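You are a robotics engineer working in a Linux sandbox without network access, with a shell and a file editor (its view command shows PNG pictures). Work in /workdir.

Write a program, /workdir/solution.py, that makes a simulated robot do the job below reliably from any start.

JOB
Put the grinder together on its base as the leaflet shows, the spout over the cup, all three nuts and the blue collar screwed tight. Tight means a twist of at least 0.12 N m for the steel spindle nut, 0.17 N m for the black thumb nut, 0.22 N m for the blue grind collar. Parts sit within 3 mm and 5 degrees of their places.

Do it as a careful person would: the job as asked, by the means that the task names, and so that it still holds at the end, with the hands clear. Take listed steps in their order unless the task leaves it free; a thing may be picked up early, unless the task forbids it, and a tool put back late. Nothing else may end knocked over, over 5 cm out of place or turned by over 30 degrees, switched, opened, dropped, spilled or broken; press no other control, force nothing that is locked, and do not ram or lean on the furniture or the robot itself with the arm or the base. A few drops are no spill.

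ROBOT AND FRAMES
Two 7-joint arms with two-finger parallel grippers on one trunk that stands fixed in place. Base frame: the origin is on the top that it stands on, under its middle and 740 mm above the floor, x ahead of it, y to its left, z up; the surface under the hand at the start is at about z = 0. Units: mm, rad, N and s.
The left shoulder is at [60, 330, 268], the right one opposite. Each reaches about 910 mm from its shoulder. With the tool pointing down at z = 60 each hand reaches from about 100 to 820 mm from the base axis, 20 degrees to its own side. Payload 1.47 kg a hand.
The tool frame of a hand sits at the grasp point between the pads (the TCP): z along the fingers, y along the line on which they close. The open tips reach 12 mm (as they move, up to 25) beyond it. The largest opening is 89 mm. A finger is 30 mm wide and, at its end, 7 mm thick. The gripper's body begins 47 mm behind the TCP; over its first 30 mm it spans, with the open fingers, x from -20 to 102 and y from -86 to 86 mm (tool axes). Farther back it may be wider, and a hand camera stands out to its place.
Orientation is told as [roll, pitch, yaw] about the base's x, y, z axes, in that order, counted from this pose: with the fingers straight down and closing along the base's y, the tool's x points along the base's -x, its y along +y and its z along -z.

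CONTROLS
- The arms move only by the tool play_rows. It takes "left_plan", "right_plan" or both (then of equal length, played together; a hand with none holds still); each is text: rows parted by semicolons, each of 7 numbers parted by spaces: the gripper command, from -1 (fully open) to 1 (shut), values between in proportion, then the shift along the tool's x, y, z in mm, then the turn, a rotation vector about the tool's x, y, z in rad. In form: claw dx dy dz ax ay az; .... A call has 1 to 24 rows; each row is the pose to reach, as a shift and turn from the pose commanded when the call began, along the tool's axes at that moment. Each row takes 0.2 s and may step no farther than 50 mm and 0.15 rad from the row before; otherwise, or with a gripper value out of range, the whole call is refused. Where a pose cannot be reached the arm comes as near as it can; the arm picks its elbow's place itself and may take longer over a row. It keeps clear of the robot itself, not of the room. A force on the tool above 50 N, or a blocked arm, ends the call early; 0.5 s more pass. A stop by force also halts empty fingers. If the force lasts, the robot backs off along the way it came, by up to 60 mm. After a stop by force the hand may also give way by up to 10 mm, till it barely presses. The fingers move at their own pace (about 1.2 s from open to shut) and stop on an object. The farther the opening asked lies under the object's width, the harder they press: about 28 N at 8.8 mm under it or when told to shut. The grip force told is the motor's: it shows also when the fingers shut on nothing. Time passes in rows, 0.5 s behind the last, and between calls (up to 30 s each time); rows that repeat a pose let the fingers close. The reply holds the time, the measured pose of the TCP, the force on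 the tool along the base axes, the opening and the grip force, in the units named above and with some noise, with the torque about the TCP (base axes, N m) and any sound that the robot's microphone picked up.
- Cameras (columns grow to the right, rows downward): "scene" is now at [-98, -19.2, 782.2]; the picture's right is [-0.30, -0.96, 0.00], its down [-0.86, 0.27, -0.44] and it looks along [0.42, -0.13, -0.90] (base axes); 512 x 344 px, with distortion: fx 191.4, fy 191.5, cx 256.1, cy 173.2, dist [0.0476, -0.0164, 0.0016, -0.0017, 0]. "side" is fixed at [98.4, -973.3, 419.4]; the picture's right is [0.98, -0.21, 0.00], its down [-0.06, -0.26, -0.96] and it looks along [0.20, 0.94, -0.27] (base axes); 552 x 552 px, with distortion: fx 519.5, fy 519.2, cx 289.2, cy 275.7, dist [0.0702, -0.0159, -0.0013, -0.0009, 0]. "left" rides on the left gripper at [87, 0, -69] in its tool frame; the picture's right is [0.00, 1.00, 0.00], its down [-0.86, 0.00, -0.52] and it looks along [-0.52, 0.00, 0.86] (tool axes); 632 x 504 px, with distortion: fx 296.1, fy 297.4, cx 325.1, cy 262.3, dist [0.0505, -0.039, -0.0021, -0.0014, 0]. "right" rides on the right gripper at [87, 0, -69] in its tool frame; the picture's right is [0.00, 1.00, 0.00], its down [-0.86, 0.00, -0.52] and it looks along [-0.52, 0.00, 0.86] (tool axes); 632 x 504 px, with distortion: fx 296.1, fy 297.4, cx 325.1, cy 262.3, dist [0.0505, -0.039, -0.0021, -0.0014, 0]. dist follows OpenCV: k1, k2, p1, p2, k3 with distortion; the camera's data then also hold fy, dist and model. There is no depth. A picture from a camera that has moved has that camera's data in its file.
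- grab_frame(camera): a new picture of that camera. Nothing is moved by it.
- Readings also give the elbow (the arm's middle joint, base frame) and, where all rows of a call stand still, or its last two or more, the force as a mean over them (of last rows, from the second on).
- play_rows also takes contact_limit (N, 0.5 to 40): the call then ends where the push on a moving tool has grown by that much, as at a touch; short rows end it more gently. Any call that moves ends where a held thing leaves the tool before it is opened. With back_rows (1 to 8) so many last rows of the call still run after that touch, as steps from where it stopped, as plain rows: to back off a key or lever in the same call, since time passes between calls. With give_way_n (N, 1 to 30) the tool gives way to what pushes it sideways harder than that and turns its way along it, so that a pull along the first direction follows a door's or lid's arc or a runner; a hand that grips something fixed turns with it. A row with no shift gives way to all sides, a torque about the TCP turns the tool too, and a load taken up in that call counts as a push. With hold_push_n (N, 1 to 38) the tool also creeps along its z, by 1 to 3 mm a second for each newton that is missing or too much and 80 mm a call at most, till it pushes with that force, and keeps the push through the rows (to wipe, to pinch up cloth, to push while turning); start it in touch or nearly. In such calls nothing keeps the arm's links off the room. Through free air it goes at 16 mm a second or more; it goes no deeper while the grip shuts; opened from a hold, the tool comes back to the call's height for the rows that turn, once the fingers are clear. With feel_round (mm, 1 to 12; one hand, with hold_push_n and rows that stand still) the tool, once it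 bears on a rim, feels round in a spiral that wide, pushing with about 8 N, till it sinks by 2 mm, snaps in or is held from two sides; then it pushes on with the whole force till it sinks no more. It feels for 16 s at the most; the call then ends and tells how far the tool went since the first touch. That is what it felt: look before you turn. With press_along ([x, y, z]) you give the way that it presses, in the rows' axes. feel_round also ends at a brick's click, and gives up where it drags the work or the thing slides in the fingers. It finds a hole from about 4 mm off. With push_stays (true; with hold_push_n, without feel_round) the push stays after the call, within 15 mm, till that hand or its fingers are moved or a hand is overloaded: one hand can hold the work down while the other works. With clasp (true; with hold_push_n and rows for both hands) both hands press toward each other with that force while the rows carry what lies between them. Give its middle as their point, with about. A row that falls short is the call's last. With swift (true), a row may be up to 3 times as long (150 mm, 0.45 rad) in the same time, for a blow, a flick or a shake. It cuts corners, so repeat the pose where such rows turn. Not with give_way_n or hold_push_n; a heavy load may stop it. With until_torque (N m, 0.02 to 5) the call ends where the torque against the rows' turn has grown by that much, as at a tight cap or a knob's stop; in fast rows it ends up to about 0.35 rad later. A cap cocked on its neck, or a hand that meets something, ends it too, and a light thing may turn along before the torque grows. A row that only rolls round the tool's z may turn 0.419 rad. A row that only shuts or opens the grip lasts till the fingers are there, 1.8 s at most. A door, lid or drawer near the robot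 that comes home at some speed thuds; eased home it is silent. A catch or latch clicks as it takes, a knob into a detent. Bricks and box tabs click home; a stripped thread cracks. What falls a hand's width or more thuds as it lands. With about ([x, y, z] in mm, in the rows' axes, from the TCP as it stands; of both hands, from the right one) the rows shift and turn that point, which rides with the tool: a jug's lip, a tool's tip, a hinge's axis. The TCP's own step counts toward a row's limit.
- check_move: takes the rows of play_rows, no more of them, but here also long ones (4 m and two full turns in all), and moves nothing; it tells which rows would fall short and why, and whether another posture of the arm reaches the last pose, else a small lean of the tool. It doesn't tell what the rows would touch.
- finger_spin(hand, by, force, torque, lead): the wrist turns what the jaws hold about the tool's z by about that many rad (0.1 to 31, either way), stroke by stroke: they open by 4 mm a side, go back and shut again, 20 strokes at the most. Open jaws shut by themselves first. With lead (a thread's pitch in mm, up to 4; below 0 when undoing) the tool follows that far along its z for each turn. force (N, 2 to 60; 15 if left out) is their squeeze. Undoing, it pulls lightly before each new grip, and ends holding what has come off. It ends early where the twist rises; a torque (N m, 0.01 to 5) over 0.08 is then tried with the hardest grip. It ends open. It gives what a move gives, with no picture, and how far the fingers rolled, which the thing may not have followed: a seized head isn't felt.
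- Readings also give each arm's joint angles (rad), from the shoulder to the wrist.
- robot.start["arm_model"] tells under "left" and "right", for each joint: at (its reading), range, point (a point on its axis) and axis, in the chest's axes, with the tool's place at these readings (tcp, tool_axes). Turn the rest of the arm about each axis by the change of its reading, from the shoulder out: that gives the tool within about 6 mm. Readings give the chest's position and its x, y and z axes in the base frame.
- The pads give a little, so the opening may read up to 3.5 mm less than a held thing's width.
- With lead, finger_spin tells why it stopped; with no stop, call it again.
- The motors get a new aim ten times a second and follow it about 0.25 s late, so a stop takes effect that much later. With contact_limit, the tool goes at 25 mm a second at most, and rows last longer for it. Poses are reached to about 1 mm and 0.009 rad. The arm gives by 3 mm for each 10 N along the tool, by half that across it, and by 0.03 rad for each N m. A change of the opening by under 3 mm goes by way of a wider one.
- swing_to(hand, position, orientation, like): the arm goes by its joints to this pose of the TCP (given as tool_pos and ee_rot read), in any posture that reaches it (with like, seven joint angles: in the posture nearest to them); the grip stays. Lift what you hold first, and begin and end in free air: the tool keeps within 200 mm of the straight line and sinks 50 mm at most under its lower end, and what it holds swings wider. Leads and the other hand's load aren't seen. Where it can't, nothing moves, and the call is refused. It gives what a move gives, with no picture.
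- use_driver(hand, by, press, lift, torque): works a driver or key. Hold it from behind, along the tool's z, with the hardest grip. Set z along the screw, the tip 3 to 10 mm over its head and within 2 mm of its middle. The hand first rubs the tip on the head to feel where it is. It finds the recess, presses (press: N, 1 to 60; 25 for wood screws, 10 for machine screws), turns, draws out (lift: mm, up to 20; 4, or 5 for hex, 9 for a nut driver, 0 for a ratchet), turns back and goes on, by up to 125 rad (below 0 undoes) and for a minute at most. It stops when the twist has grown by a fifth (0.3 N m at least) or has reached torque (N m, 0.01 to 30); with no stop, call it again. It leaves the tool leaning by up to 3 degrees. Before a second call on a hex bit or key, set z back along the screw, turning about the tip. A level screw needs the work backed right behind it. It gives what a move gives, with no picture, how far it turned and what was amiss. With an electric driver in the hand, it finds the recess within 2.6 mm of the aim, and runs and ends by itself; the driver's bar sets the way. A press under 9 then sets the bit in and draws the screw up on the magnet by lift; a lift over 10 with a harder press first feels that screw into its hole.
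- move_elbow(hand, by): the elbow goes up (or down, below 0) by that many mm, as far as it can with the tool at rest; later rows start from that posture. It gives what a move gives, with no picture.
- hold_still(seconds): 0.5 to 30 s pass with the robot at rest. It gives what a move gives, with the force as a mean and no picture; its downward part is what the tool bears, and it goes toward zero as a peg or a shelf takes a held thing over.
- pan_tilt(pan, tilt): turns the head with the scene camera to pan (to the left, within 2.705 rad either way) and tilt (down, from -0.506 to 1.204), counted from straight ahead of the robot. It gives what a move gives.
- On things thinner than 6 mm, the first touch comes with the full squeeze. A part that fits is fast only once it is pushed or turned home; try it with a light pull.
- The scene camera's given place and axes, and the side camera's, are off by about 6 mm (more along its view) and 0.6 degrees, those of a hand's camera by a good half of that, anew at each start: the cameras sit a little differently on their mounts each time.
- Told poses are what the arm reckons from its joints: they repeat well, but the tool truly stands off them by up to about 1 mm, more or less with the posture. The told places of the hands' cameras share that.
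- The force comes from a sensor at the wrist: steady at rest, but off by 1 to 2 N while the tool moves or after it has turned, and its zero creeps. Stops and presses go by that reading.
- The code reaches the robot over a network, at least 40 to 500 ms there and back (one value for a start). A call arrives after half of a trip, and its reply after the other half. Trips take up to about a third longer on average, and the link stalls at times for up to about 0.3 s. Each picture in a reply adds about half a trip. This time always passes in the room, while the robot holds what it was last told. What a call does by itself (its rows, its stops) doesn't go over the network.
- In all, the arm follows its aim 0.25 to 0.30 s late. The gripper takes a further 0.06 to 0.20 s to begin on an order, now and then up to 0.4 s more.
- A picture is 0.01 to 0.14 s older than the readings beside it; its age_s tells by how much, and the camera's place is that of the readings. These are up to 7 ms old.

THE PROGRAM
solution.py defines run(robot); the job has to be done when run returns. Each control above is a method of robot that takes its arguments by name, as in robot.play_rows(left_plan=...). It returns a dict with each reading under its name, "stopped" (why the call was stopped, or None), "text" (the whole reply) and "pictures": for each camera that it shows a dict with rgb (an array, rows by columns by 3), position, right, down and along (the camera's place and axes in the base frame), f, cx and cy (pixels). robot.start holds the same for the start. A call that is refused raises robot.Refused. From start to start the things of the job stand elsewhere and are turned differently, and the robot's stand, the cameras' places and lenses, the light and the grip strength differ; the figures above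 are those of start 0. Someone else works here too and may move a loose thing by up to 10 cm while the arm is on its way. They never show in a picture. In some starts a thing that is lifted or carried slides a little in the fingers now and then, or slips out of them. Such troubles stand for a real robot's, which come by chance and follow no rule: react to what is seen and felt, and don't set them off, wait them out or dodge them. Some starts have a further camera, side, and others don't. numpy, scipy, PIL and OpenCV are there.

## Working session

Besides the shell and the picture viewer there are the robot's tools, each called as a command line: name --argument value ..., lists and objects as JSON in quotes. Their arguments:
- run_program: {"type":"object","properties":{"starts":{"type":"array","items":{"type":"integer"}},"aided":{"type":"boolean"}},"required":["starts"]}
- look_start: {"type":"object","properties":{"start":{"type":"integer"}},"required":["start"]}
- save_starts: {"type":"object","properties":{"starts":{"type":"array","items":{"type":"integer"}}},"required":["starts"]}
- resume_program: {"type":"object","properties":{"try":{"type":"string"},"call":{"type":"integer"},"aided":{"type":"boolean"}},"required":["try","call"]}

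Start 0 reads:
clock: 0.0
left_tool_pos: [350.1, 302.9, 360.0]
left_ee_rot: [0.002, 0.0, 0.0]
left_force: [0.0, 0.0, 0.0]
left_torque: [0.0, 0.0, 0.0]
left_finger_gap: 88.8
left_gripper_force: 0.0
left_joint angles: [1.103, -0.848, -0.595, 2.187, -0.438, 1.696, -2.519]
left_elbow: [-0.0, 514.1, 493.9]
right_tool_pos: [460.1, -50.8, 349.8]
right_ee_rot: [0.0, 0.002, 0.0]
right_force: [0.0, 0.0, 0.0]
right_torque: [0.0, 0.0, 0.0]
right_finger_gap: 88.8
right_gripper_force: 0.1
right_joint angles: [0.48, 0.037, 0.133, 1.649, -0.005, 1.457, -2.527]
right_elbow: [112.0, -294.8, 559.1]
chest position: [-0.2, 0.0, 268.0]
chest axes: [[1.0, -0.0002, 0.0], [0.0002, 1.0, 0.0], [0.0, 0.0, 1.0]]
head pan, tilt: [-0.3, 1.112]
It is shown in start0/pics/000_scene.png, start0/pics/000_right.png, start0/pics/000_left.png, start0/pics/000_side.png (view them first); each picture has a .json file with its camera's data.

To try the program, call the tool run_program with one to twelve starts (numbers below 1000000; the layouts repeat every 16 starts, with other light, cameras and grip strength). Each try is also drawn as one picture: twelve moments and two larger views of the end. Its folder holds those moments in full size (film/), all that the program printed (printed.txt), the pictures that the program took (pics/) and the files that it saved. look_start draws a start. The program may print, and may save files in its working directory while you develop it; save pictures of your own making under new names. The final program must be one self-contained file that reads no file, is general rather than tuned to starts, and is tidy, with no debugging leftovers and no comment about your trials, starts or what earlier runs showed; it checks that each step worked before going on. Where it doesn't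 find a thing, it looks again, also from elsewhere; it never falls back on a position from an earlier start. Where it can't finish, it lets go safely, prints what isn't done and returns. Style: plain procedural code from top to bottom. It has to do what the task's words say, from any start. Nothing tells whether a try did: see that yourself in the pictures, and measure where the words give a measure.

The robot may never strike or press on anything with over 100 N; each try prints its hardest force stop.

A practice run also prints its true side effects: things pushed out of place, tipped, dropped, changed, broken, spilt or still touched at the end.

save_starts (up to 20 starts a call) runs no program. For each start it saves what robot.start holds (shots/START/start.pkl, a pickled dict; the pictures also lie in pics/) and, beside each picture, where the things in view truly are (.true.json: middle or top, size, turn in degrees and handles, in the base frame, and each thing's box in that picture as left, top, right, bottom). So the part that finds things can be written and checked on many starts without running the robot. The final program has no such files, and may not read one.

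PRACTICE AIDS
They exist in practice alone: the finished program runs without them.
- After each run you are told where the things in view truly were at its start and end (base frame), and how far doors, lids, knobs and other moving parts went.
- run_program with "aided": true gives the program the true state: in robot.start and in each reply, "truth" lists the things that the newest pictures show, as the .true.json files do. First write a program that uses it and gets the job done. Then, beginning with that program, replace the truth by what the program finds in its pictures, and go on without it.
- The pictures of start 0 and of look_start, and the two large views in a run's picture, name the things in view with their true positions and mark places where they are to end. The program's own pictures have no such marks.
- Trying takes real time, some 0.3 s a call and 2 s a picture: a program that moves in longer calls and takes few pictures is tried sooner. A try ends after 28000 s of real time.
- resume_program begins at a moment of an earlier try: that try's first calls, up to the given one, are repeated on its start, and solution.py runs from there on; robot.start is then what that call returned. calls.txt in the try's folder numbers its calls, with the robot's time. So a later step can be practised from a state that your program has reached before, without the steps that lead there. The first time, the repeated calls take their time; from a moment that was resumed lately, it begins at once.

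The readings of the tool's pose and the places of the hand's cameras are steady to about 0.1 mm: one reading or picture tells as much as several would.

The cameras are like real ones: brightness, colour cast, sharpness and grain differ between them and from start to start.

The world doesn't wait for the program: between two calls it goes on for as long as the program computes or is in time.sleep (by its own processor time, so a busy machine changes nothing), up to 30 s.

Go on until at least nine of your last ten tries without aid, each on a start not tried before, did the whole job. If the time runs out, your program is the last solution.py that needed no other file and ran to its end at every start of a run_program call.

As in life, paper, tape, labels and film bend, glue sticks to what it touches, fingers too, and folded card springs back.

```bash
cd /workdir; ls -laR . | head -50; cat start0/pics/*.json; nproc; free -g; python3 -c "import cv2, scipy, numpy; print(cv2.__version__, scipy.__version__, numpy.__version__)"; pip list 2>/dev/null
```

```text
.:
total 16
drwxr-xr-x  4 agent agent 4096 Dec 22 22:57 .
drwxr-xr-x 22 root  root  4096 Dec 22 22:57 ..
drwxr-xr-x  2 agent agent 4096 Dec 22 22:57 pics
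drwxr-xr-x  3 agent agent 4096 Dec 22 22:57 start0

./pics:
total 8
drwxr-xr-x 2 agent agent 4096 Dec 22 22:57 .
drwxr-xr-x 4 agent agent 4096 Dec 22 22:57 ..

./start0:
total 12
drwxr-xr-x 3 agent agent 4096 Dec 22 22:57 .
drwxr-xr-x 4 agent agent 4096 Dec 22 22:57 ..
drwxr-xr-x 2 agent agent 4096 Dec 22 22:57 pics

./start0/pics:
total 1476
drwxr-xr-x 2 agent agent   4096 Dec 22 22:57 .
drwxr-xr-x 3 agent agent   4096 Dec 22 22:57 ..
-rw-r--r-- 1 agent agent    271 Jan  1  1970 000_left.json
-rw-r--r-- 1 agent agent 352686 Jan  1  1970 000_left.png
-rw-r--r-- 1 agent agent    272 Jan  1  1970 000_right.json
-rw-r--r-- 1 agent agent 406024 Jan  1  1970 000_right.png
-rw-r--r-- 1 agent agent    274 Jan  1  1970 000_scene.json
-rw-r--r-- 1 agent agent 261378 Jan  1  1970 000_scene.png
-rw-r--r-- 1 agent agent    275 Jan  1  1970 000_side.json
-rw-r--r-- 1 agent agent 458187 Jan  1  1970 000_side.png
{"position": [262.1, 303.2, 428.8], "right": [0.0005, 1.0, 0.0004], "down": [0.8548, -0.0006, 0.5189], "along": [0.5189, 0.0001, -0.8548], "f": 296.1, "cx": 325.1, "cy": 262.3, "fy": 297.4, "dist": [0.0505, -0.039, -0.0021, -0.0014, 0], "model": "radial", "age_s": 0.044}{"position": [373.5, -51.5, 419.5], "right": [0.0006, 1.0, -0.0012], "down": [0.8558, 0.0002, 0.5173], "along": [0.5173, -0.0013, -0.8558], "f": 296.1, "cx": 325.1, "cy": 262.3, "fy": 297.4, "dist": [0.0505, -0.039, -0.0021, -0.0014, 0], "model": "radial", "age_s": 0.029}{"position": [-98.0, -19.2, 782.2], "right": [-0.2957, -0.9553, 0.0], "down": [-0.8565, 0.2651, -0.4428], "along": [0.423, -0.1309, -0.8966], "f": 191.4, "cx": 256.1, "cy": 173.2, "fy": 191.5, "dist": [0.0476, -0.0164, 0.0016, -0.0017, 0], "model": "radial", "age_s": 0.029}{"position": [98.4, -973.3, 419.4], "right": [0.9781, -0.2082, 0.0], "down":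 [-0.0561, -0.2638, -0.9629], "along": [0.2004, 0.9418, -0.2697], "f": 519.5, "cx": 289.2, "cy": 275.7, "fy": 519.2, "dist": [0.0702, -0.0159, -0.0013, -0.0009, 0], "model": "radial", "age_s": 0.077}2
               total        used        free      shared  buff/cache   available
Mem:               3           0           3           0           0           3
Swap:              0           0           0
4.12.0 1.16.1 2.3.5
```

View /workdir/start0/pics/000_scene.png

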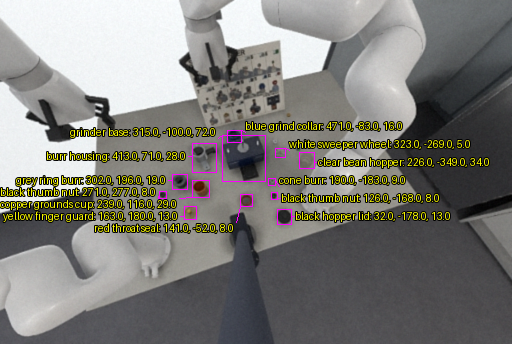

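View /workdir/start0/pics/000_right.png

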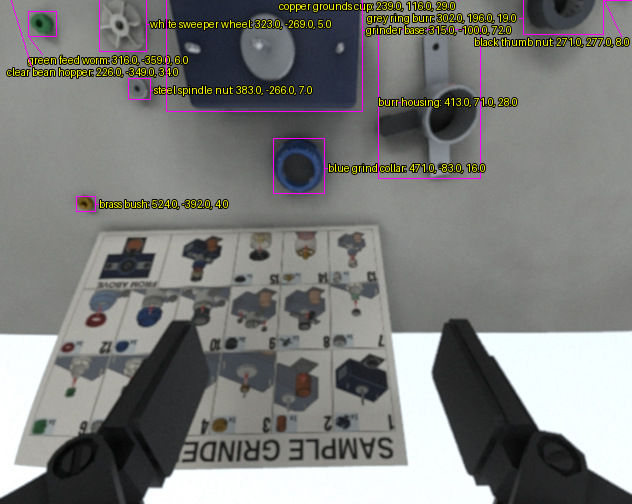

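View /workdir/start0/pics/000_left.png

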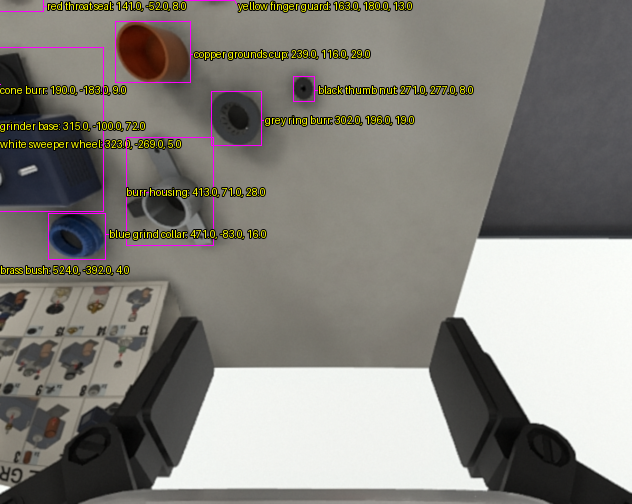

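View /workdir/start0/pics/000_side.png

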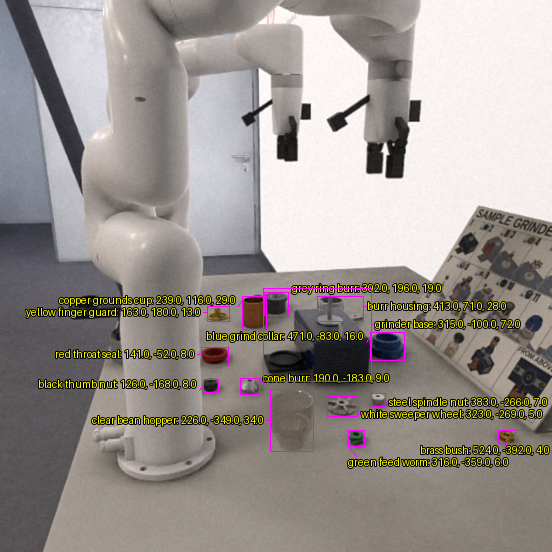

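save_starts --starts '[0,1,2,3,4,5,6,7,8,9,10,11,12,13,14,15]'

```text
shots/0: start.pkl, pics/000_scene.true.json, pics/000_right.true.json, pics/000_left.true.json, pics/000_side.true.json
shots/1: start.pkl, pics/000_scene.true.json, pics/000_right.true.json, pics/000_left.true.json, pics/000_side.true.json
shots/2: start.pkl, pics/000_scene.true.json, pics/000_right.true.json, pics/000_left.true.json, pics/000_side.true.json
shots/3: start.pkl, pics/000_scene.true.json, pics/000_right.true.json, pics/000_left.true.json, pics/000_side.true.json
shots/4: start.pkl, pics/000_scene.true.json, pics/000_right.true.json, pics/000_left.true.json, pics/000_side.true.json
shots/5: start.pkl, pics/000_scene.true.json, pics/000_right.true.json, pics/000_left.true.json, pics/000_side.true.json
shots/6: start.pkl, pics/000_scene.true.json, pics/000_right.true.json, pics/000_left.true.json, pics/000_side.true.json
shots/7: start.pkl, pics/000_scene.true.json, pics/000_right.true.json, pics/000_left.true.json, pics/000_side.true.json
shots/8: start.pkl, pics/000_scene.true.json, pics/000_right.true.json, pics/000_left.true.json, pics/000_side.true.json
shots/9: start.pkl, pics/000_scene.true.json, pics/000_right.true.json, pics/000_left.true.json, pics/000_side.true.json
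shots/10: start.pkl, pics/000_scene.true.json, pics/000_right.true.json, pics/000_left.true.json, pics/000_side.true.json
shots/11: start.pkl, pics/000_scene.true.json, pics/000_right.true.json, pics/000_left.true.json, pics/000_side.true.json
shots/12: start.pkl, pics/000_scene.true.json, pics/000_right.true.json, pics/000_left.true.json, pics/000_side.true.json
shots/13: start.pkl, pics/000_scene.true.json, pics/000_right.true.json, pics/000_left.true.json, pics/000_side.true.json
shots/14: start.pkl, pics/000_scene.true.json, pics/000_right.true.json, pics/000_left.true.json, pics/000_side.true.json
shots/15: start.pkl, pics/000_scene.true.json, pics/000_right.true.json, pics/000_left.true.json, pics/000_side.true.json
```

```bash
cd /workdir; ls -R shots/0 shots/1; cat shots/0/pics/000_scene.true.json; echo; python3 -c "
import pickle
d=pickle.load(open('shots/0/start.pkl','rb'))
for k,v in d.items():
    if k=='pictures':
        for c,p in v.items(): print(c,{a:(b if a!='rgb' else b.shape) for a,b in p.items()})
    else: print(k,repr(v))
"
```

```text
shots/0:
pics
start.pkl

shots/0/pics:
000_left.json
000_left.png
000_left.true.json
000_right.json
000_right.png
000_right.true.json
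000_scene.json
000_scene.png
000_scene.true.json
000_side.json
000_side.png
000_side.true.json

shots/1:
pics
start.pkl

shots/1/pics:
000_left.json
000_left.png
000_left.true.json
000_right.json
000_right.png
000_right.true.json
000_scene.json
000_scene.png
000_scene.true.json
000_side.json
000_side.png
000_side.true.json
{"time_s": 0.0, "things": [{"name": "copper grounds cup", "centre": [239.0, 116.0, 29.0], "size": [52.0, 52.0, 58.0], "yaw": 176.0, "tilt": 0, "foot_top_z": [0.0, 58.0], "box": [192, 180, 209, 197]}, {"name": "brass bush", "centre": [524.0, -392.0, 4.0], "size": [20.0, 20.0, 8.0], "yaw": -79.0, "tilt": 0, "foot_top_z": [0.0, 8.0]}, {"name": "white sweeper wheel", "centre": [323.0, -269.0, 5.0], "size": [46.0, 46.0, 10.0], "yaw": -26.0, "tilt": 0, "foot_top_z": [0.0, 10.0], "box": [275, 148, 285, 157]}, {"name": "cone burr", "centre": [190.0, -183.0, 9.0], "size": [32.0, 32.0, 18.0], "yaw": 165.0, "tilt": 0, "foot_top_z": [0.0, 18.0], "box": [268, 178, 275, 185]}, {"name": "green feed worm", "centre": [316.0, -359.0, 6.0], "size": [21.0, 21.0, 12.0], "yaw": -177.0, "tilt": 0, "foot_top_z": [0.0, 12.0]}, {"name": "burr housing", "centre": [413.0, 71.0, 28.0], "size": [158.0, 102.0, 56.0], "yaw": 13.0, "tilt": 0, "foot_top_z": [0.0, 56.0], "box": [192, 143, 216, 172]}, {"name": "grey ring burr", "centre": [302.0, 196.0, 19.0], "size": [57.0, 57.0, 38.0], "yaw": 14.0, "tilt": 0, "foot_top_z": [0.0, 38.0], "box": [172, 174, 187, 189]}, {"name": "red throat seal", "centre": [141.0, -52.0, 8.0], "size": [49.0, 49.0, 16.0], "yaw": 122.0, "tilt": 0, "foot_top_z": [0.0, 16.0], "box": [240, 194, 252, 206]}, {"name": "clear bean hopper", "centre": [226.0, -349.0, 34.0], "size": [58.0, 58.0, 68.0], "yaw": 78.0, "tilt": 0, "foot_top_z": [0.0, 68.0], "box": [299, 152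, 314, 168]}, {"name": "yellow finger guard", "centre": [163.0, 180.0, 13.0], "size": [50.0, 50.0, 25.0], "yaw": -107.0, "tilt": 0, "foot_top_z": [0.0, 25.0], "box": [184, 206, 196, 219]}, {"name": "black hopper lid", "centre": [32.0, -178.0, 13.0], "size": [58.0, 58.0, 25.0], "yaw": 30.0, "tilt": 0, "foot_top_z": [0.0, 25.0], "box": [277, 209, 291, 224]}, {"name": "steel spindle nut", "centre": [383.0, -266.0, 7.0], "size": [21.0, 21.0, 13.0], "yaw": 75.0, "tilt": 0, "foot_top_z": [0.0, 13.0]}, {"name": "black thumb nut", "centre": [271.0, 277.0, 8.0], "size": [24.0, 24.0, 15.0], "yaw": -4.0, "tilt": 0, "foot_top_z": [0.0, 15.0], "box": [159, 191, 166, 198]}, {"name": "black thumb nut", "centre": [126.0, -168.0, 8.0], "size": [24.0, 24.0, 15.0], "yaw": 91.0, "tilt": 0, "foot_top_z": [0.0, 15.0], "box": [271, 192, 277, 199]}, {"name": "blue grind collar", "centre": [471.0, -83.0, 16.0], "size": [68.0, 68.0, 32.0], "yaw": 82.0, "tilt": 0, "foot_top_z": [0.0, 32.0], "box": [227, 130, 241, 142]}, {"name": "grinder base", "centre": [315.0, -100.0, 72.0], "size": [170.0, 170.0, 143.0], "yaw": -90.0, "tilt": 0, "foot_top_z": [0.0, 143.0], "box": [222, 135, 265, 181]}]}
stopped None
text 'clock: 0.0\nleft_tool_pos: [350.1, 302.9, 360.0]\nleft_ee_rot: [0.002, 0.0, 0.0]\nleft_force: [0.0, 0.0, 0.0]\nleft_torque: [0.0, 0.0, 0.0]\nleft_finger_gap: 88.8\nleft_gripper_force: 0.0\nleft_joint angles: [1.103, -0.848, -0.595, 2.187, -0.438, 1.696, -2.519]\nleft_elbow: [-0.0, 514.1, 493.9]\nright_tool_pos: [460.1, -50.8, 349.8]\nright_ee_rot: [0.0, 0.002, 0.0]\nright_force: [0.0, 0.0, 0.0]\nright_torque: [0.0, 0.0, 0.0]\nright_finger_gap: 88.8\nright_gripper_force: 0.1\nright_joint angles: [0.48, 0.037, 0.133, 1.649, -0.005, 1.457, -2.527]\nright_elbow: [112.0, -294.8, 559.1]\nchest position: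 [-0.2, 0.0, 268.0]\nchest axes: [[1.0, -0.0002, 0.0], [0.0002, 1.0, 0.0], [0.0, 0.0, 1.0]]\nhead pan, tilt: [-0.3, 1.112]'
clock 0.0
left_tool_pos [350.1, 302.9, 360.0]
left_ee_rot [0.002, 0.0, 0.0]
left_force [0.0, 0.0, 0.0]
left_torque [0.0, 0.0, 0.0]
left_finger_gap 88.8
left_gripper_force 0.0
left_joint angles [1.103, -0.848, -0.595, 2.187, -0.438, 1.696, -2.519]
left_elbow [-0.0, 514.1, 493.9]
right_tool_pos [460.1, -50.8, 349.8]
right_ee_rot [0.0, 0.002, 0.0]
right_force [0.0, 0.0, 0.0]
right_torque [0.0, 0.0, 0.0]
right_finger_gap 88.8
right_gripper_force 0.1
right_joint angles [0.48, 0.037, 0.133, 1.649, -0.005, 1.457, -2.527]
right_elbow [112.0, -294.8, 559.1]
chest position [-0.2, 0.0, 268.0]
chest axes [[1.0, -0.0002, 0.0], [0.0002, 1.0, 0.0], [0.0, 0.0, 1.0]]
head pan, tilt [-0.3, 1.112]
scene {'position': array([-98. , -19.2, 782.2]), 'right': array([-0.2957, -0.9553,  0.    ]), 'down': array([-0.8565,  0.2651, -0.4428]), 'along': array([ 0.423 , -0.1309, -0.8966]), 'f': 191.4, 'cx': 256.1, 'cy': 173.2, 'fy': 191.5, 'dist': array([ 0.0476, -0.0164,  0.0016, -0.0017,  0.    ]), 'model': 'radial', 'age_s': 0.029, 'rgb': (344, 512, 3)}
right {'position': array([373.5, -51.5, 419.5]), 'right': array([ 6.0e-04,  1.0e+00, -1.2e-03]), 'down': array([8.558e-01, 2.000e-04, 5.173e-01]), 'along': array([ 0.5173, -0.0013, -0.8558]), 'f': 296.1, 'cx': 325.1, 'cy': 262.3, 'fy': 297.4, 'dist': array([ 0.0505, -0.039 , -0.0021, -0.0014,  0.    ]), 'model': 'radial', 'age_s': 0.029, 'rgb': (504, 632, 3)}
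left {'position': array([262.1, 303.2, 428.8]), 'right': array([5.e-04, 1.e+00, 4.e-04]), 'down': array([ 8.548e-01, -6.000e-04,  5.189e-01]), 'along': array([ 5.189e-01,  1.000e-04, -8.548e-01]), 'f': 296.1, 'cx': 325.1, 'cy': 262.3, 'fy': 297.4, 'dist': array([ 0.0505, -0.039 , -0.0021, -0.0014,  0.    ]), 'model': 'radial', 'age_s': 0.044, 'rgb': (504, 632, 3)}
side {'position': array([  98.4, -973.3,  419.4]), 'right': array([ 0.9781, -0.2082,  0.    ]), 'down': array([-0.0561, -0.2638, -0.9629]), 'along': array([ 0.2004,  0.9418, -0.2697]), 'f': 519.5, 'cx': 289.2, 'cy': 275.7, 'fy': 519.2, 'dist': array([ 0.0702, -0.0159, -0.0013, -0.0009,  0.    ]), 'model': 'radial', 'age_s': 0.077, 'rgb': (552, 552, 3)}
arm_model {'left': {'at': [1.1034, -0.8484, -0.59498, 2.1869, -0.43878, 1.69629, -2.51781], 'range': [[-3.05433, 3.05433], [-2.02458, 2.05949], [-3.05433, 3.05433], [-0.05236, 3.15905], [-3.05433, 3.05433], [-1.65806, 3.10669], [-3.05433, 3.05433]], 'point': [[60.0, 330.0, 0.0], [60.0, 330.0, 0.0], [-39.0, 526.2, 193.8], [0.2, 513.8, 226.4], [288.0, 347.0, 338.8], [288.0, 347.0, 338.8], [349.7, 302.7, 241.8]], 'axis': [[0.0, 0.0, -1.0], [0.8927, 0.4506, 0.0], [0.338, -0.6698, -0.6612], [0.5723, 0.704, -0.4205], [-0.8051, 0.5799, -0.125], [0.5843, 0.8115, 0.0011], [-0.0006, -0.0009, 1.0]], 'slides': [False, False, False, False, False, False, False], 'tcp': [349.8, 302.8, 92.0], 'tool_axes': [[-1.0, 0.0002, -0.0006], [0.0002, 1.0, 0.0009], [0.0006, 0.0009, -1.0]]}, 'right': {'at': [0.47997, 0.037, 0.13282, 1.64864, -0.00489, 1.45752, -2.52759], 'range': [[-3.05433, 3.05433], [-2.02458, 2.05949], [-3.05433, 3.05433], [-0.05236, 3.15905], [-3.05433, 3.05433], [-1.65806, 3.10669], [-3.05433, 3.05433]], 'point': [[60.0, -330.0, 0.0], [60.0, -330.0, 0.0], [69.6, -325.0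, 292.8], [112.5, -294.8, 290.9], [398.2, -94.2, 328.8], [398.2, -94.2, 328.8], [460.3, -50.5, 231.7]], 'axis': [[0.0, 0.0, 1.0], [-0.4617, 0.887, 0.0], [0.0328, 0.0171, 0.9993], [-0.5751, 0.8181, 0.0049], [0.8124, 0.5718, -0.1143], [-0.5756, 0.8178, 0.0], [-0.0011, -0.0008, -1.0]], 'slides': [False, False, False, False, False, False, False], 'tcp': [460.1, -50.6, 81.9], 'tool_axes': [[-1.0, 0.0007, 0.0011], [0.0007, 1.0, -0.0008], [-0.0011, -0.0008, -1.0]]}}
```

```bash
cd /workdir; cat > tru.py <<'E'
import json,glob,pickle,sys
def truth(s):
    out={}
    for f in sorted(glob.glob(f'shots/{s}/pics/*.true.json')):
        for t in json.load(open(f))['things']:
            out[(t['name'],tuple(t['centre']))]=t
    return list(out.values())
if __name__=='__main__':
  for s in range(16):
    d=pickle.load(open(f'shots/{s}/start.pkl','rb'))
    print('---',s,list(d['pictures']),d['left_tool_pos'],d['right_tool_pos'],d['chest position'],d['head pan, tilt'])
    for t in sorted(truth(s),key=lambda t:t['name']):
        print('   ',t['name'],t['centre'],t['size'],t['yaw'],t['tilt'],{k:v for k,v in t.items() if k not in('name','centre','size','yaw','tilt','box','foot_top_z')})
E
python3 tru.py
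```

```text
--- 0 ['scene', 'right', 'left', 'side'] [350.1, 302.9, 360.0] [460.1, -50.8, 349.8] [-0.2, 0.0, 268.0] [-0.3, 1.112]
    black hopper lid [32.0, -178.0, 13.0] [58.0, 58.0, 25.0] 30.0 0 {}
    black thumb nut [271.0, 277.0, 8.0] [24.0, 24.0, 15.0] -4.0 0 {}
    black thumb nut [126.0, -168.0, 8.0] [24.0, 24.0, 15.0] 91.0 0 {}
    blue grind collar [471.0, -83.0, 16.0] [68.0, 68.0, 32.0] 82.0 0 {}
    brass bush [524.0, -392.0, 4.0] [20.0, 20.0, 8.0] -79.0 0 {}
    burr housing [413.0, 71.0, 28.0] [158.0, 102.0, 56.0] 13.0 0 {}
    clear bean hopper [226.0, -349.0, 34.0] [58.0, 58.0, 68.0] 78.0 0 {}
    cone burr [190.0, -183.0, 9.0] [32.0, 32.0, 18.0] 165.0 0 {}
    copper grounds cup [239.0, 116.0, 29.0] [52.0, 52.0, 58.0] 176.0 0 {}
    green feed worm [316.0, -359.0, 6.0] [21.0, 21.0, 12.0] -177.0 0 {}
    grey ring burr [302.0, 196.0, 19.0] [57.0, 57.0, 38.0] 14.0 0 {}
    grinder base [315.0, -100.0, 72.0] [170.0, 170.0, 143.0] -90.0 0 {}
    red throat seal [141.0, -52.0, 8.0] [49.0, 49.0, 16.0] 122.0 0 {}
    steel spindle nut [383.0, -266.0, 7.0] [21.0, 21.0, 13.0] 75.0 0 {}
    white sweeper wheel [323.0, -269.0, 5.0] [46.0, 46.0, 10.0] -26.0 0 {}
    yellow finger guard [163.0, 180.0, 13.0] [50.0, 50.0, 25.0] -107.0 0 {}
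--- 1 ['scene', 'right', 'left', 'side'] [342.7, 189.4, 353.3] [373.7, -117.7, 349.7] [-0.0, -0.0, 268.0] [-0.126, 1.098]
    black hopper lid [334.0, -465.0, 13.0] [58.0, 58.0, 25.0] -43.0 0 {}
    black thumb nut [395.0, 345.0, 8.0] [24.0, 24.0, 15.0] 116.0 0 {}
    black thumb nut [315.0, 275.0, 8.0] [24.0, 24.0, 15.0] -144.0 0 {}
    blue grind collar [150.0, -132.0, 16.0] [68.0, 68.0, 32.0] -18.0 0 {}
    brass bush [373.0, -267.0, 4.0] [20.0, 20.0, 8.0] 113.0 0 {}
    burr housing [445.0, 132.0, 28.0] [158.0, 102.0, 56.0] -72.0 0 {}
    clear bean hopper [450.0, -307.0, 34.0] [58.0, 58.0, 68.0] -88.0 0 {}
    cone burr [477.0, -137.0, 9.0] [32.0, 32.0, 18.0] 49.0 0 {}
    copper grounds cup [285.0, 77.0, 29.0] [52.0, 52.0, 58.0] 59.0 0 {}
    green feed worm [197.0, -354.0, 6.0] [21.0, 21.0, 12.0] -36.0 0 {}
    grey ring burr [284.0, -259.0, 19.0] [57.0, 57.0, 38.0] -4.0 0 {}
    grinder base [315.0, -100.0, 72.0] [170.0, 170.0, 143.0] -90.0 0 {}
    red throat seal [142.0, -27.0, 8.0] [49.0, 49.0, 16.0] -51.0 0 {}
    steel spindle nut [110.0, -223.0, 7.0] [21.0, 21.0, 13.0] -130.0 0 {}
    white sweeper wheel [192.0, -248.0, 5.0] [46.0, 46.0, 10.0] 43.0 0 {}
    yellow finger guard [321.0, 185.0, 13.0] [50.0, 50.0, 25.0] 95.0 0 {}
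--- 2 ['scene', 'right', 'left', 'side'] [406.5, 453.5, 378.7] [390.4, 26.0, 408.0] [-0.0, 0.0, 267.9] [0.255, 1.082]
    black hopper lid [143.0, 204.0, 13.0] [58.0, 58.0, 25.0] 128.0 0 {}
    black thumb nut [546.0, 375.0, 8.0] [24.0, 24.0, 15.0] 130.0 0 {}
    black thumb nut [473.0, 386.0, 8.0] [24.0, 24.0, 15.0] -122.0 0 {}
    blue grind collar [499.0, 92.0, 16.0] [68.0, 68.0, 32.0] -58.0 0 {}
    brass bush [114.0, 140.0, 4.0] [20.0, 20.0, 8.0] 144.0 0 {}
    burr housing [729.0, 158.0, 28.0] [158.0, 102.0, 56.0] -41.0 0 {}
    clear bean hopper [175.0, -95.0, 34.0] [58.0, 58.0, 68.0] -163.0 0 {}
    cone burr [332.0, -84.0, 9.0] [32.0, 32.0, 18.0] 59.0 0 {}
    copper grounds cup [470.0, 535.0, 29.0] [52.0, 52.0, 58.0] 163.0 0 {}
    green feed worm [375.0, 29.0, 6.0] [21.0, 21.0, 12.0] 157.0 0 {}
    grey ring burr [359.0, 455.0, 19.0] [57.0, 57.0, 38.0] 80.0 0 {}
    leaflet [546.0, -95.0, 133.0] [420.0, 193.0, 265.0] -131.0 0 {}
    red throat seal [289.0, 345.0, 8.0] [49.0, 49.0, 16.0] 114.0 0 {}
    steel spindle nut [289.0, -21.0, 7.0] [21.0, 21.0, 13.0] -3.0 0 {}
    white sweeper wheel [21.0, 135.0, 5.0] [46.0, 46.0, 10.0] 99.0 0 {}
    yellow finger guard [567.0, 502.0, 13.0] [50.0, 50.0, 25.0] -87.0 0 {}
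--- 3 ['scene', 'right', 'left', 'side'] [346.0, 364.2, 368.6] [315.4, 57.4, 388.9] [0.0, 0.2, 267.8] [0.464, 1.089]
    black hopper lid [209.0, 16.0, 13.0] [58.0, 58.0, 25.0] 118.0 0 {}
    black thumb nut [169.0, 99.0, 8.0] [24.0, 24.0, 15.0] -74.0 0 {}
    black thumb nut [296.0, 356.0, 8.0] [24.0, 24.0, 15.0] -51.0 0 {}
    blue grind collar [101.0, -36.0, 16.0] [68.0, 68.0, 32.0] -173.0 0 {}
    brass bush [71.0, 226.0, 4.0] [20.0, 20.0, 8.0] -111.0 0 {}
    burr housing [450.0, 455.0, 28.0] [158.0, 102.0, 56.0] -94.0 0 {}
    clear bean hopper [97.0, 58.0, 34.0] [58.0, 58.0, 68.0] 29.0 0 {}
    cone burr [418.0, 334.0, 9.0] [32.0, 32.0, 18.0] -68.0 0 {}
    copper grounds cup [148.0, 594.0, 29.0] [52.0, 52.0, 58.0] -58.0 0 {}
    green feed worm [290.0, -129.0, 6.0] [21.0, 21.0, 12.0] 171.0 0 {}
    grey ring burr [134.0, 166.0, 19.0] [57.0, 57.0, 38.0] 167.0 0 {}
    grinder base [315.0, 200.0, 72.0] [170.0, 170.0, 143.0] -90.0 0 {}
    red throat seal [184.0, 315.0, 8.0] [49.0, 49.0, 16.0] -78.0 0 {}
    steel spindle nut [333.0, 63.0, 7.0] [21.0, 21.0, 13.0] -119.0 0 {}
    white sweeper wheel [259.0, -243.0, 5.0] [46.0, 46.0, 10.0] 29.0 0 {}
    yellow finger guard [251.0, 418.0, 13.0] [50.0, 50.0, 25.0] -80.0 0 {}
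--- 4 ['scene', 'right', 'left', 'side'] [462.8, -4.6, 329.4] [381.5, -457.2, 406.4] [-0.1, -0.2, 268.0] [-0.248, 1.107]
    black hopper lid [461.0, -428.0, 13.0] [58.0, 58.0, 25.0] 177.0 0 {}
    black thumb nut [142.0, 49.0, 8.0] [24.0, 24.0, 15.0] 53.0 0 {}
    black thumb nut [183.0, -192.0, 8.0] [24.0, 24.0, 15.0] 106.0 0 {}
    blue grind collar [268.0, -379.0, 16.0] [68.0, 68.0, 32.0] 165.0 0 {}
    brass bush [127.0, -200.0, 4.0] [20.0, 20.0, 8.0] -108.0 0 {}
    burr housing [305.0, 51.0, 28.0] [158.0, 102.0, 56.0] -38.0 0 {}
    clear bean hopper [498.0, -115.0, 34.0] [58.0, 58.0, 68.0] 43.0 0 {}
    cone burr [192.0, -304.0, 9.0] [32.0, 32.0, 18.0] 60.0 0 {}
    copper grounds cup [112.0, -20.0, 29.0] [52.0, 52.0, 58.0] -94.0 0 {}
    green feed worm [652.0, -193.0, 6.0] [21.0, 21.0, 12.0] -132.0 0 {}
    grey ring burr [410.0, -43.0, 19.0] [57.0, 57.0, 38.0] -91.0 0 {}
    leaflet [635.0, 21.0, 133.0] [420.0, 193.0, 265.0] -44.0 0 {}
    red throat seal [74.0, 116.0, 8.0] [49.0, 49.0, 16.0] 155.0 0 {}
    steel spindle nut [412.0, -322.0, 7.0] [21.0, 21.0, 13.0] 21.0 0 {}
    white sweeper wheel [366.0, -487.0, 5.0] [46.0, 46.0, 10.0] 32.0 0 {}
    yellow finger guard [209.0, -115.0, 13.0] [50.0, 50.0, 25.0] -65.0 0 {}
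--- 5 ['scene', 'right', 'left', 'side'] [350.4, 173.9, 390.3] [363.8, -145.2, 353.3] [0.1, -0.0, 268.1] [-0.063, 1.075]
    black hopper lid [397.0, -531.0, 13.0] [58.0, 58.0, 25.0] 57.0 0 {}
    black thumb nut [230.0, 336.0, 8.0] [24.0, 24.0, 15.0] -145.0 0 {}
    black thumb nut [259.0, 277.0, 8.0] [24.0, 24.0, 15.0] 6.0 0 {}
    blue grind collar [392.0, -291.0, 16.0] [68.0, 68.0, 32.0] -95.0 0 {}
    brass bush [341.0, -429.0, 4.0] [20.0, 20.0, 8.0] -45.0 0 {}
    burr housing [504.0, 217.0, 28.0] [158.0, 102.0, 56.0] 142.0 0 {}
    clear bean hopper [481.0, -74.0, 34.0] [58.0, 58.0, 68.0] -60.0 0 {}
    cone burr [300.0, -373.0, 9.0] [32.0, 32.0, 18.0] -68.0 0 {}
    copper grounds cup [464.0, 36.0, 29.0] [52.0, 52.0, 58.0] 105.0 0 {}
    green feed worm [120.0, -135.0, 6.0] [21.0, 21.0, 12.0] 172.0 0 {}
    grey ring burr [146.0, -45.0, 19.0] [57.0, 57.0, 38.0] 155.0 0 {}
    grinder base [315.0, -100.0, 72.0] [170.0, 170.0, 143.0] -90.0 0 {}
    red throat seal [246.0, 57.0, 8.0] [49.0, 49.0, 16.0] -180.0 0 {}
    steel spindle nut [465.0, -267.0, 7.0] [21.0, 21.0, 13.0] 108.0 0 {}
    white sweeper wheel [177.0, -308.0, 5.0] [46.0, 46.0, 10.0] 169.0 0 {}
    yellow finger guard [115.0, 179.0, 13.0] [50.0, 50.0, 25.0] -43.0 0 {}
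--- 6 ['scene', 'right', 'left', 'side'] [354.3, 166.6, 383.0] [367.6, -136.1, 430.4] [0.1, -0.0, 268.0] [-0.216, 1.075]
    black hopper lid [474.0, -127.0, 13.0] [58.0, 58.0, 25.0] 113.0 0 {}
    black thumb nut [206.0, 28.0, 8.0] [24.0, 24.0, 15.0] 152.0 0 {}
    black thumb nut [473.0, 18.0, 8.0] [24.0, 24.0, 15.0] 75.0 0 {}
    blue grind collar [464.0, -277.0, 16.0] [68.0, 68.0, 32.0] 164.0 0 {}
    brass bush [218.0, -325.0, 4.0] [20.0, 20.0, 8.0] 172.0 0 {}
    burr housing [439.0, 168.0, 28.0] [158.0, 102.0, 56.0] 116.0 0 {}
    clear bean hopper [309.0, -420.0, 34.0] [58.0, 58.0, 68.0] -140.0 0 {}
    cone burr [331.0, -323.0, 9.0] [32.0, 32.0, 18.0] 143.0 0 {}
    copper grounds cup [177.0, -45.0, 29.0] [52.0, 52.0, 58.0] -162.0 0 {}
    green feed worm [157.0, -292.0, 6.0] [21.0, 21.0, 12.0] 124.0 0 {}
    grey ring burr [183.0, 284.0, 19.0] [57.0, 57.0, 38.0] -97.0 0 {}
    grinder base [315.0, -100.0, 72.0] [170.0, 170.0, 143.0] -90.0 0 {}
    red throat seal [169.0, 156.0, 8.0] [49.0, 49.0, 16.0] -131.0 0 {}
    steel spindle nut [538.0, -424.0, 7.0] [21.0, 21.0, 13.0] 80.0 0 {}
    white sweeper wheel [206.0, -408.0, 5.0] [46.0, 46.0, 10.0] 67.0 0 {}
    yellow finger guard [286.0, 147.0, 13.0] [50.0, 50.0, 25.0] 113.0 0 {}
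--- 7 ['scene', 'right', 'left', 'side'] [365.1, 141.5, 332.6] [360.1, -153.8, 371.7] [0.0, -0.1, 268.0] [-0.218, 1.058]
    black hopper lid [160.0, -435.0, 13.0] [58.0, 58.0, 25.0] 169.0 0 {}
    black thumb nut [208.0, 237.0, 8.0] [24.0, 24.0, 15.0] -111.0 0 {}
    black thumb nut [127.0, -94.0, 8.0] [24.0, 24.0, 15.0] -168.0 0 {}
    blue grind collar [436.0, -263.0, 16.0] [68.0, 68.0, 32.0] -5.0 0 {}
    brass bush [229.0, 19.0, 4.0] [20.0, 20.0, 8.0] -6.0 0 {}
    burr housing [450.0, 105.0, 28.0] [158.0, 102.0, 56.0] 84.0 0 {}
    clear bean hopper [337.0, -400.0, 34.0] [58.0, 58.0, 68.0] 3.0 0 {}
    cone burr [360.0, -269.0, 9.0] [32.0, 32.0, 18.0] 178.0 0 {}
    copper grounds cup [241.0, -303.0, 29.0] [52.0, 52.0, 58.0] -82.0 0 {}
    green feed worm [297.0, 60.0, 6.0] [21.0, 21.0, 12.0] -69.0 0 {}
    grey ring burr [235.0, 146.0, 19.0] [57.0, 57.0, 38.0] 179.0 0 {}
    grinder base [315.0, -100.0, 72.0] [170.0, 170.0, 143.0] -90.0 0 {}
    red throat seal [467.0, -79.0, 8.0] [49.0, 49.0, 16.0] 157.0 0 {}
    steel spindle nut [534.0, -267.0, 7.0] [21.0, 21.0, 13.0] -169.0 0 {}
    white sweeper wheel [533.0, -450.0, 5.0] [46.0, 46.0, 10.0] 124.0 0 {}
    yellow finger guard [337.0, 172.0, 13.0] [50.0, 50.0, 25.0] -34.0 0 {}
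--- 8 ['scene', 'right', 'left', 'side'] [350.0, 176.1, 332.4] [384.1, -77.9, 382.3] [0.0, 0.0, 268.1] [-0.112, 1.124]
    black hopper lid [250.0, -441.0, 13.0] [58.0, 58.0, 25.0] 117.0 0 {}
    black thumb nut [243.0, 214.0, 8.0] [24.0, 24.0, 15.0] 141.0 0 {}
    black thumb nut [299.0, 175.0, 8.0] [24.0, 24.0, 15.0] -18.0 0 {}
    blue grind collar [89.0, -141.0, 16.0] [68.0, 68.0, 32.0] -54.0 0 {}
    brass bush [452.0, -83.0, 4.0] [20.0, 20.0, 8.0] -176.0 0 {}
    burr housing [451.0, 119.0, 28.0] [158.0, 102.0, 56.0] 72.0 0 {}
    clear bean hopper [411.0, -518.0, 34.0] [58.0, 58.0, 68.0] 138.0 0 {}
    cone burr [271.0, -296.0, 9.0] [32.0, 32.0, 18.0] -93.0 0 {}
    copper grounds cup [183.0, 170.0, 29.0] [52.0, 52.0, 58.0] 3.0 0 {}
    green feed worm [378.0, -362.0, 6.0] [21.0, 21.0, 12.0] -39.0 0 {}
    grey ring burr [299.0, 95.0, 19.0] [57.0, 57.0, 38.0] -68.0 0 {}
    grinder base [315.0, -100.0, 72.0] [170.0, 170.0, 143.0] -90.0 0 {}
    red throat seal [348.0, 339.0, 8.0] [49.0, 49.0, 16.0] 82.0 0 {}
    steel spindle nut [362.0, -422.0, 7.0] [21.0, 21.0, 13.0] -169.0 0 {}
    white sweeper wheel [336.0, -272.0, 5.0] [46.0, 46.0, 10.0] 86.0 0 {}
    yellow finger guard [201.0, 79.0, 13.0] [50.0, 50.0, 25.0] 107.0 0 {}
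--- 9 ['scene', 'right', 'left', 'side'] [418.7, 503.5, 352.4] [390.7, 22.7, 391.6] [-0.0, 0.0, 267.9] [0.208, 1.072]
    black hopper lid [453.0, -211.0, 13.0] [58.0, 58.0, 25.0] 3.0 0 {}
    black thumb nut [304.0, 359.0, 8.0] [24.0, 24.0, 15.0] -53.0 0 {}
    black thumb nut [267.0, 283.0, 8.0] [24.0, 24.0, 15.0] -92.0 0 {}
    blue grind collar [485.0, 49.0, 16.0] [68.0, 68.0, 32.0] 92.0 0 {}
    brass bush [280.0, -28.0, 4.0] [20.0, 20.0, 8.0] -148.0 0 {}
    burr housing [418.0, 390.0, 28.0] [158.0, 102.0, 56.0] -94.0 0 {}
    clear bean hopper [272.0, -114.0, 34.0] [58.0, 58.0, 68.0] 116.0 0 {}
    cone burr [170.0, -173.0, 9.0] [32.0, 32.0, 18.0] -11.0 0 {}
    copper grounds cup [221.0, 344.0, 29.0] [52.0, 52.0, 58.0] 93.0 0 {}
    green feed worm [448.0, -137.0, 6.0] [21.0, 21.0, 12.0] 84.0 0 {}
    grey ring burr [481.0, 174.0, 19.0] [57.0, 57.0, 38.0] 50.0 0 {}
    grinder base [315.0, 150.0, 72.0] [170.0, 170.0, 143.0] -90.0 0 {}
    red throat seal [209.0, 505.0, 8.0] [49.0, 49.0, 16.0] -88.0 0 {}
    steel spindle nut [248.0, 27.0, 7.0] [21.0, 21.0, 13.0] -21.0 0 {}
    white sweeper wheel [378.0, -70.0, 5.0] [46.0, 46.0, 10.0] 29.0 0 {}
    yellow finger guard [380.0, 540.0, 13.0] [50.0, 50.0, 25.0] 40.0 0 {}
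--- 10 ['scene', 'right', 'left', 'side'] [345.7, 371.5, 404.1] [387.4, 57.7, 342.9] [0.0, -0.0, 268.0] [0.033, 1.127]
    black hopper lid [309.0, -151.0, 13.0] [58.0, 58.0, 25.0] 118.0 0 {}
    black thumb nut [316.0, 158.0, 8.0] [24.0, 24.0, 15.0] 6.0 0 {}
    black thumb nut [183.0, 335.0, 8.0] [24.0, 24.0, 15.0] -97.0 0 {}
    blue grind collar [173.0, -89.0, 16.0] [68.0, 68.0, 32.0] -101.0 0 {}
    brass bush [112.0, 131.0, 4.0] [20.0, 20.0, 8.0] -121.0 0 {}
    burr housing [433.0, 226.0, 28.0] [158.0, 102.0, 56.0] -90.0 0 {}
    clear bean hopper [450.0, -292.0, 34.0] [58.0, 58.0, 68.0] 87.0 0 {}
    cone burr [63.0, -164.0, 9.0] [32.0, 32.0, 18.0] 114.0 0 {}
    copper grounds cup [195.0, 416.0, 29.0] [52.0, 52.0, 58.0] 124.0 0 {}
    green feed worm [244.0, -242.0, 6.0] [21.0, 21.0, 12.0] -78.0 0 {}
    grey ring burr [140.0, 49.0, 19.0] [57.0, 57.0, 38.0] -5.0 0 {}
    grinder base [315.0, 0.0, 72.0] [170.0, 170.0, 143.0] -90.0 0 {}
    red throat seal [481.0, 383.0, 8.0] [49.0, 49.0, 16.0] -71.0 0 {}
    steel spindle nut [250.0, -327.0, 7.0] [21.0, 21.0, 13.0] 146.0 0 {}
    white sweeper wheel [402.0, -183.0, 5.0] [46.0, 46.0, 10.0] 160.0 0 {}
    yellow finger guard [187.0, 184.0, 13.0] [50.0, 50.0, 25.0] 107.0 0 {}
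--- 11 ['scene', 'right', 'left', 'side'] [380.5, 93.2, 325.2] [352.0, -173.0, 399.8] [0.2, 0.0, 268.0] [-0.288, 1.077]
    black hopper lid [339.0, -569.0, 13.0] [58.0, 58.0, 25.0] -128.0 0 {}
    black thumb nut [157.0, 117.0, 8.0] [24.0, 24.0, 15.0] -66.0 0 {}
    black thumb nut [526.0, -38.0, 8.0] [24.0, 24.0, 15.0] -61.0 0 {}
    blue grind collar [475.0, -324.0, 16.0] [68.0, 68.0, 32.0] -99.0 0 {}
    brass bush [192.0, -190.0, 4.0] [20.0, 20.0, 8.0] -101.0 0 {}
    burr housing [419.0, -11.0, 28.0] [158.0, 102.0, 56.0] -93.0 0 {}
    clear bean hopper [166.0, -470.0, 34.0] [58.0, 58.0, 68.0] -180.0 0 {}
    cone burr [130.0, -132.0, 9.0] [32.0, 32.0, 18.0] 147.0 0 {}
    copper grounds cup [426.0, 198.0, 29.0] [52.0, 52.0, 58.0] 69.0 0 {}
    green feed worm [308.0, -391.0, 6.0] [21.0, 21.0, 12.0] -65.0 0 {}
    grey ring burr [489.0, -228.0, 19.0] [57.0, 57.0, 38.0] -171.0 0 {}
    grinder base [315.0, -200.0, 72.0] [170.0, 170.0, 143.0] -90.0 0 {}
    red throat seal [287.0, 115.0, 8.0] [49.0, 49.0, 16.0] 102.0 0 {}
    steel spindle nut [247.0, -372.0, 7.0] [21.0, 21.0, 13.0] -123.0 0 {}
    white sweeper wheel [254.0, -455.0, 5.0] [46.0, 46.0, 10.0] 10.0 0 {}
    yellow finger guard [169.0, 12.0, 13.0] [50.0, 50.0, 25.0] -119.0 0 {}
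--- 12 ['scene', 'right', 'left', 'side'] [344.8, 185.8, 393.4] [369.8, -127.1, 417.7] [-0.0, 0.1, 268.0] [-0.229, 1.183]
    black hopper lid [184.0, -449.0, 13.0] [58.0, 58.0, 25.0] 51.0 0 {}
    black thumb nut [408.0, 54.0, 8.0] [24.0, 24.0, 15.0] 11.0 0 {}
    black thumb nut [273.0, 135.0, 8.0] [24.0, 24.0, 15.0] -78.0 0 {}
    blue grind collar [296.0, -223.0, 16.0] [68.0, 68.0, 32.0] 93.0 0 {}
    brass bush [406.0, -75.0, 4.0] [20.0, 20.0, 8.0] 134.0 0 {}
    burr housing [383.0, 210.0, 28.0] [158.0, 102.0, 56.0] 72.0 0 {}
    clear bean hopper [337.0, -330.0, 34.0] [58.0, 58.0, 68.0] 38.0 0 {}
    cone burr [449.0, -15.0, 9.0] [32.0, 32.0, 18.0] -178.0 0 {}
    copper grounds cup [257.0, 210.0, 29.0] [52.0, 52.0, 58.0] -171.0 0 {}
    green feed worm [224.0, -194.0, 6.0] [21.0, 21.0, 12.0] -159.0 0 {}
    grey ring burr [402.0, -191.0, 19.0] [57.0, 57.0, 38.0] -36.0 0 {}
    grinder base [265.0, -50.0, 72.0] [170.0, 170.0, 143.0] -90.0 0 {}
    red throat seal [251.0, 331.0, 8.0] [49.0, 49.0, 16.0] 118.0 0 {}
    steel spindle nut [185.0, -324.0, 7.0] [21.0, 21.0, 13.0] -64.0 0 {}
    white sweeper wheel [130.0, 35.0, 5.0] [46.0, 46.0, 10.0] -173.0 0 {}
    yellow finger guard [25.0, 221.0, 13.0] [50.0, 50.0, 25.0] -102.0 0 {}
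--- 13 ['scene', 'right', 'left', 'side'] [341.4, 191.7, 421.2] [363.6, -145.8, 338.0] [-0.1, 0.0, 268.1] [-0.073, 1.093]
    black hopper lid [384.0, -260.0, 13.0] [58.0, 58.0, 25.0] -131.0 0 {}
    black thumb nut [235.0, 190.0, 8.0] [24.0, 24.0, 15.0] -117.0 0 {}
    black thumb nut [376.0, 93.0, 8.0] [24.0, 24.0, 15.0] 161.0 0 {}
    blue grind collar [451.0, -500.0, 16.0] [68.0, 68.0, 32.0] -99.0 0 {}
    brass bush [245.0, 18.0, 4.0] [20.0, 20.0, 8.0] 140.0 0 {}
    burr housing [565.0, 124.0, 28.0] [158.0, 102.0, 56.0] -58.0 0 {}
    clear bean hopper [145.0, -437.0, 34.0] [58.0, 58.0, 68.0] 2.0 0 {}
    cone burr [309.0, -452.0, 9.0] [32.0, 32.0, 18.0] 145.0 0 {}
    copper grounds cup [171.0, -14.0, 29.0] [52.0, 52.0, 58.0] -135.0 0 {}
    green feed worm [465.0, -293.0, 6.0] [21.0, 21.0, 12.0] 40.0 0 {}
    grey ring burr [71.0, 176.0, 19.0] [57.0, 57.0, 38.0] -48.0 0 {}
    grinder base [315.0, -100.0, 72.0] [170.0, 170.0, 143.0] -90.0 0 {}
    red throat seal [116.0, -104.0, 8.0] [49.0, 49.0, 16.0] 150.0 0 {}
    steel spindle nut [489.0, -392.0, 7.0] [21.0, 21.0, 13.0] 150.0 0 {}
    white sweeper wheel [475.0, -134.0, 5.0] [46.0, 46.0, 10.0] -7.0 0 {}
    yellow finger guard [280.0, 289.0, 13.0] [50.0, 50.0, 25.0] 18.0 0 {}
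--- 14 ['scene', 'right', 'left', 'side'] [316.1, 51.8, 368.8] [329.7, -211.2, 420.1] [-0.1, -0.0, 267.9] [-0.48, 1.077]
    black hopper lid [451.0, -550.0, 13.0] [58.0, 58.0, 25.0] 38.0 0 {}
    black thumb nut [467.0, -141.0, 8.0] [24.0, 24.0, 15.0] -74.0 0 {}
    black thumb nut [189.0, -98.0, 8.0] [24.0, 24.0, 15.0] -23.0 0 {}
    blue grind collar [282.0, -391.0, 16.0] [68.0, 68.0, 32.0] 151.0 0 {}
    brass bush [55.0, -403.0, 4.0] [20.0, 20.0, 8.0] 151.0 0 {}
    burr housing [458.0, -2.0, 28.0] [158.0, 102.0, 56.0] 91.0 0 {}
    clear bean hopper [228.0, -588.0, 34.0] [58.0, 58.0, 68.0] 16.0 0 {}
    cone burr [465.0, -241.0, 9.0] [32.0, 32.0, 18.0] 31.0 0 {}
    copper grounds cup [188.0, 84.0, 29.0] [52.0, 52.0, 58.0] 144.0 0 {}
    green feed worm [117.0, -244.0, 6.0] [21.0, 21.0, 12.0] -91.0 0 {}
    grey ring burr [315.0, 2.0, 19.0] [57.0, 57.0, 38.0] -44.0 0 {}
    grinder base [315.0, -200.0, 72.0] [170.0, 170.0, 143.0] -90.0 0 {}
    red throat seal [326.0, 101.0, 8.0] [49.0, 49.0, 16.0] -162.0 0 {}
    steel spindle nut [134.0, -159.0, 7.0] [21.0, 21.0, 13.0] 79.0 0 {}
    white sweeper wheel [435.0, -332.0, 5.0] [46.0, 46.0, 10.0] 81.0 0 {}
    yellow finger guard [453.0, 148.0, 13.0] [50.0, 50.0, 25.0] -171.0 0 {}
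--- 15 ['scene', 'right', 'left', 'side'] [351.0, 173.8, 329.2] [366.4, -138.1, 353.6] [-0.1, 0.1, 267.9] [-0.22, 1.138]
    black hopper lid [148.0, -178.0, 13.0] [58.0, 58.0, 25.0] -123.0 0 {}
    black thumb nut [172.0, -53.0, 8.0] [24.0, 24.0, 15.0] 92.0 0 {}
    black thumb nut [354.0, 223.0, 8.0] [24.0, 24.0, 15.0] 138.0 0 {}
    blue grind collar [410.0, -285.0, 16.0] [68.0, 68.0, 32.0] -47.0 0 {}
    brass bush [210.0, -340.0, 4.0] [20.0, 20.0, 8.0] -135.0 0 {}
    burr housing [497.0, 93.0, 28.0] [158.0, 102.0, 56.0] 78.0 0 {}
    clear bean hopper [299.0, -290.0, 34.0] [58.0, 58.0, 68.0] -93.0 0 {}
    cone burr [524.0, -234.0, 9.0] [32.0, 32.0, 18.0] 10.0 0 {}
    copper grounds cup [84.0, 142.0, 29.0] [52.0, 52.0, 58.0] -58.0 0 {}
    green feed worm [233.0, -281.0, 6.0] [21.0, 21.0, 12.0] -133.0 0 {}
    grey ring burr [308.0, 136.0, 19.0] [57.0, 57.0, 38.0] 169.0 0 {}
    grinder base [315.0, -100.0, 72.0] [170.0, 170.0, 143.0] -90.0 0 {}
    red throat seal [453.0, -67.0, 8.0] [49.0, 49.0, 16.0] 159.0 0 {}
    steel spindle nut [245.0, -411.0, 7.0] [21.0, 21.0, 13.0] -66.0 0 {}
    white sweeper wheel [255.0, -488.0, 5.0] [46.0, 46.0, 10.0] 33.0 0 {}
    yellow finger guard [395.0, 347.0, 13.0] [50.0, 50.0, 25.0] -174.0 0 {}
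```

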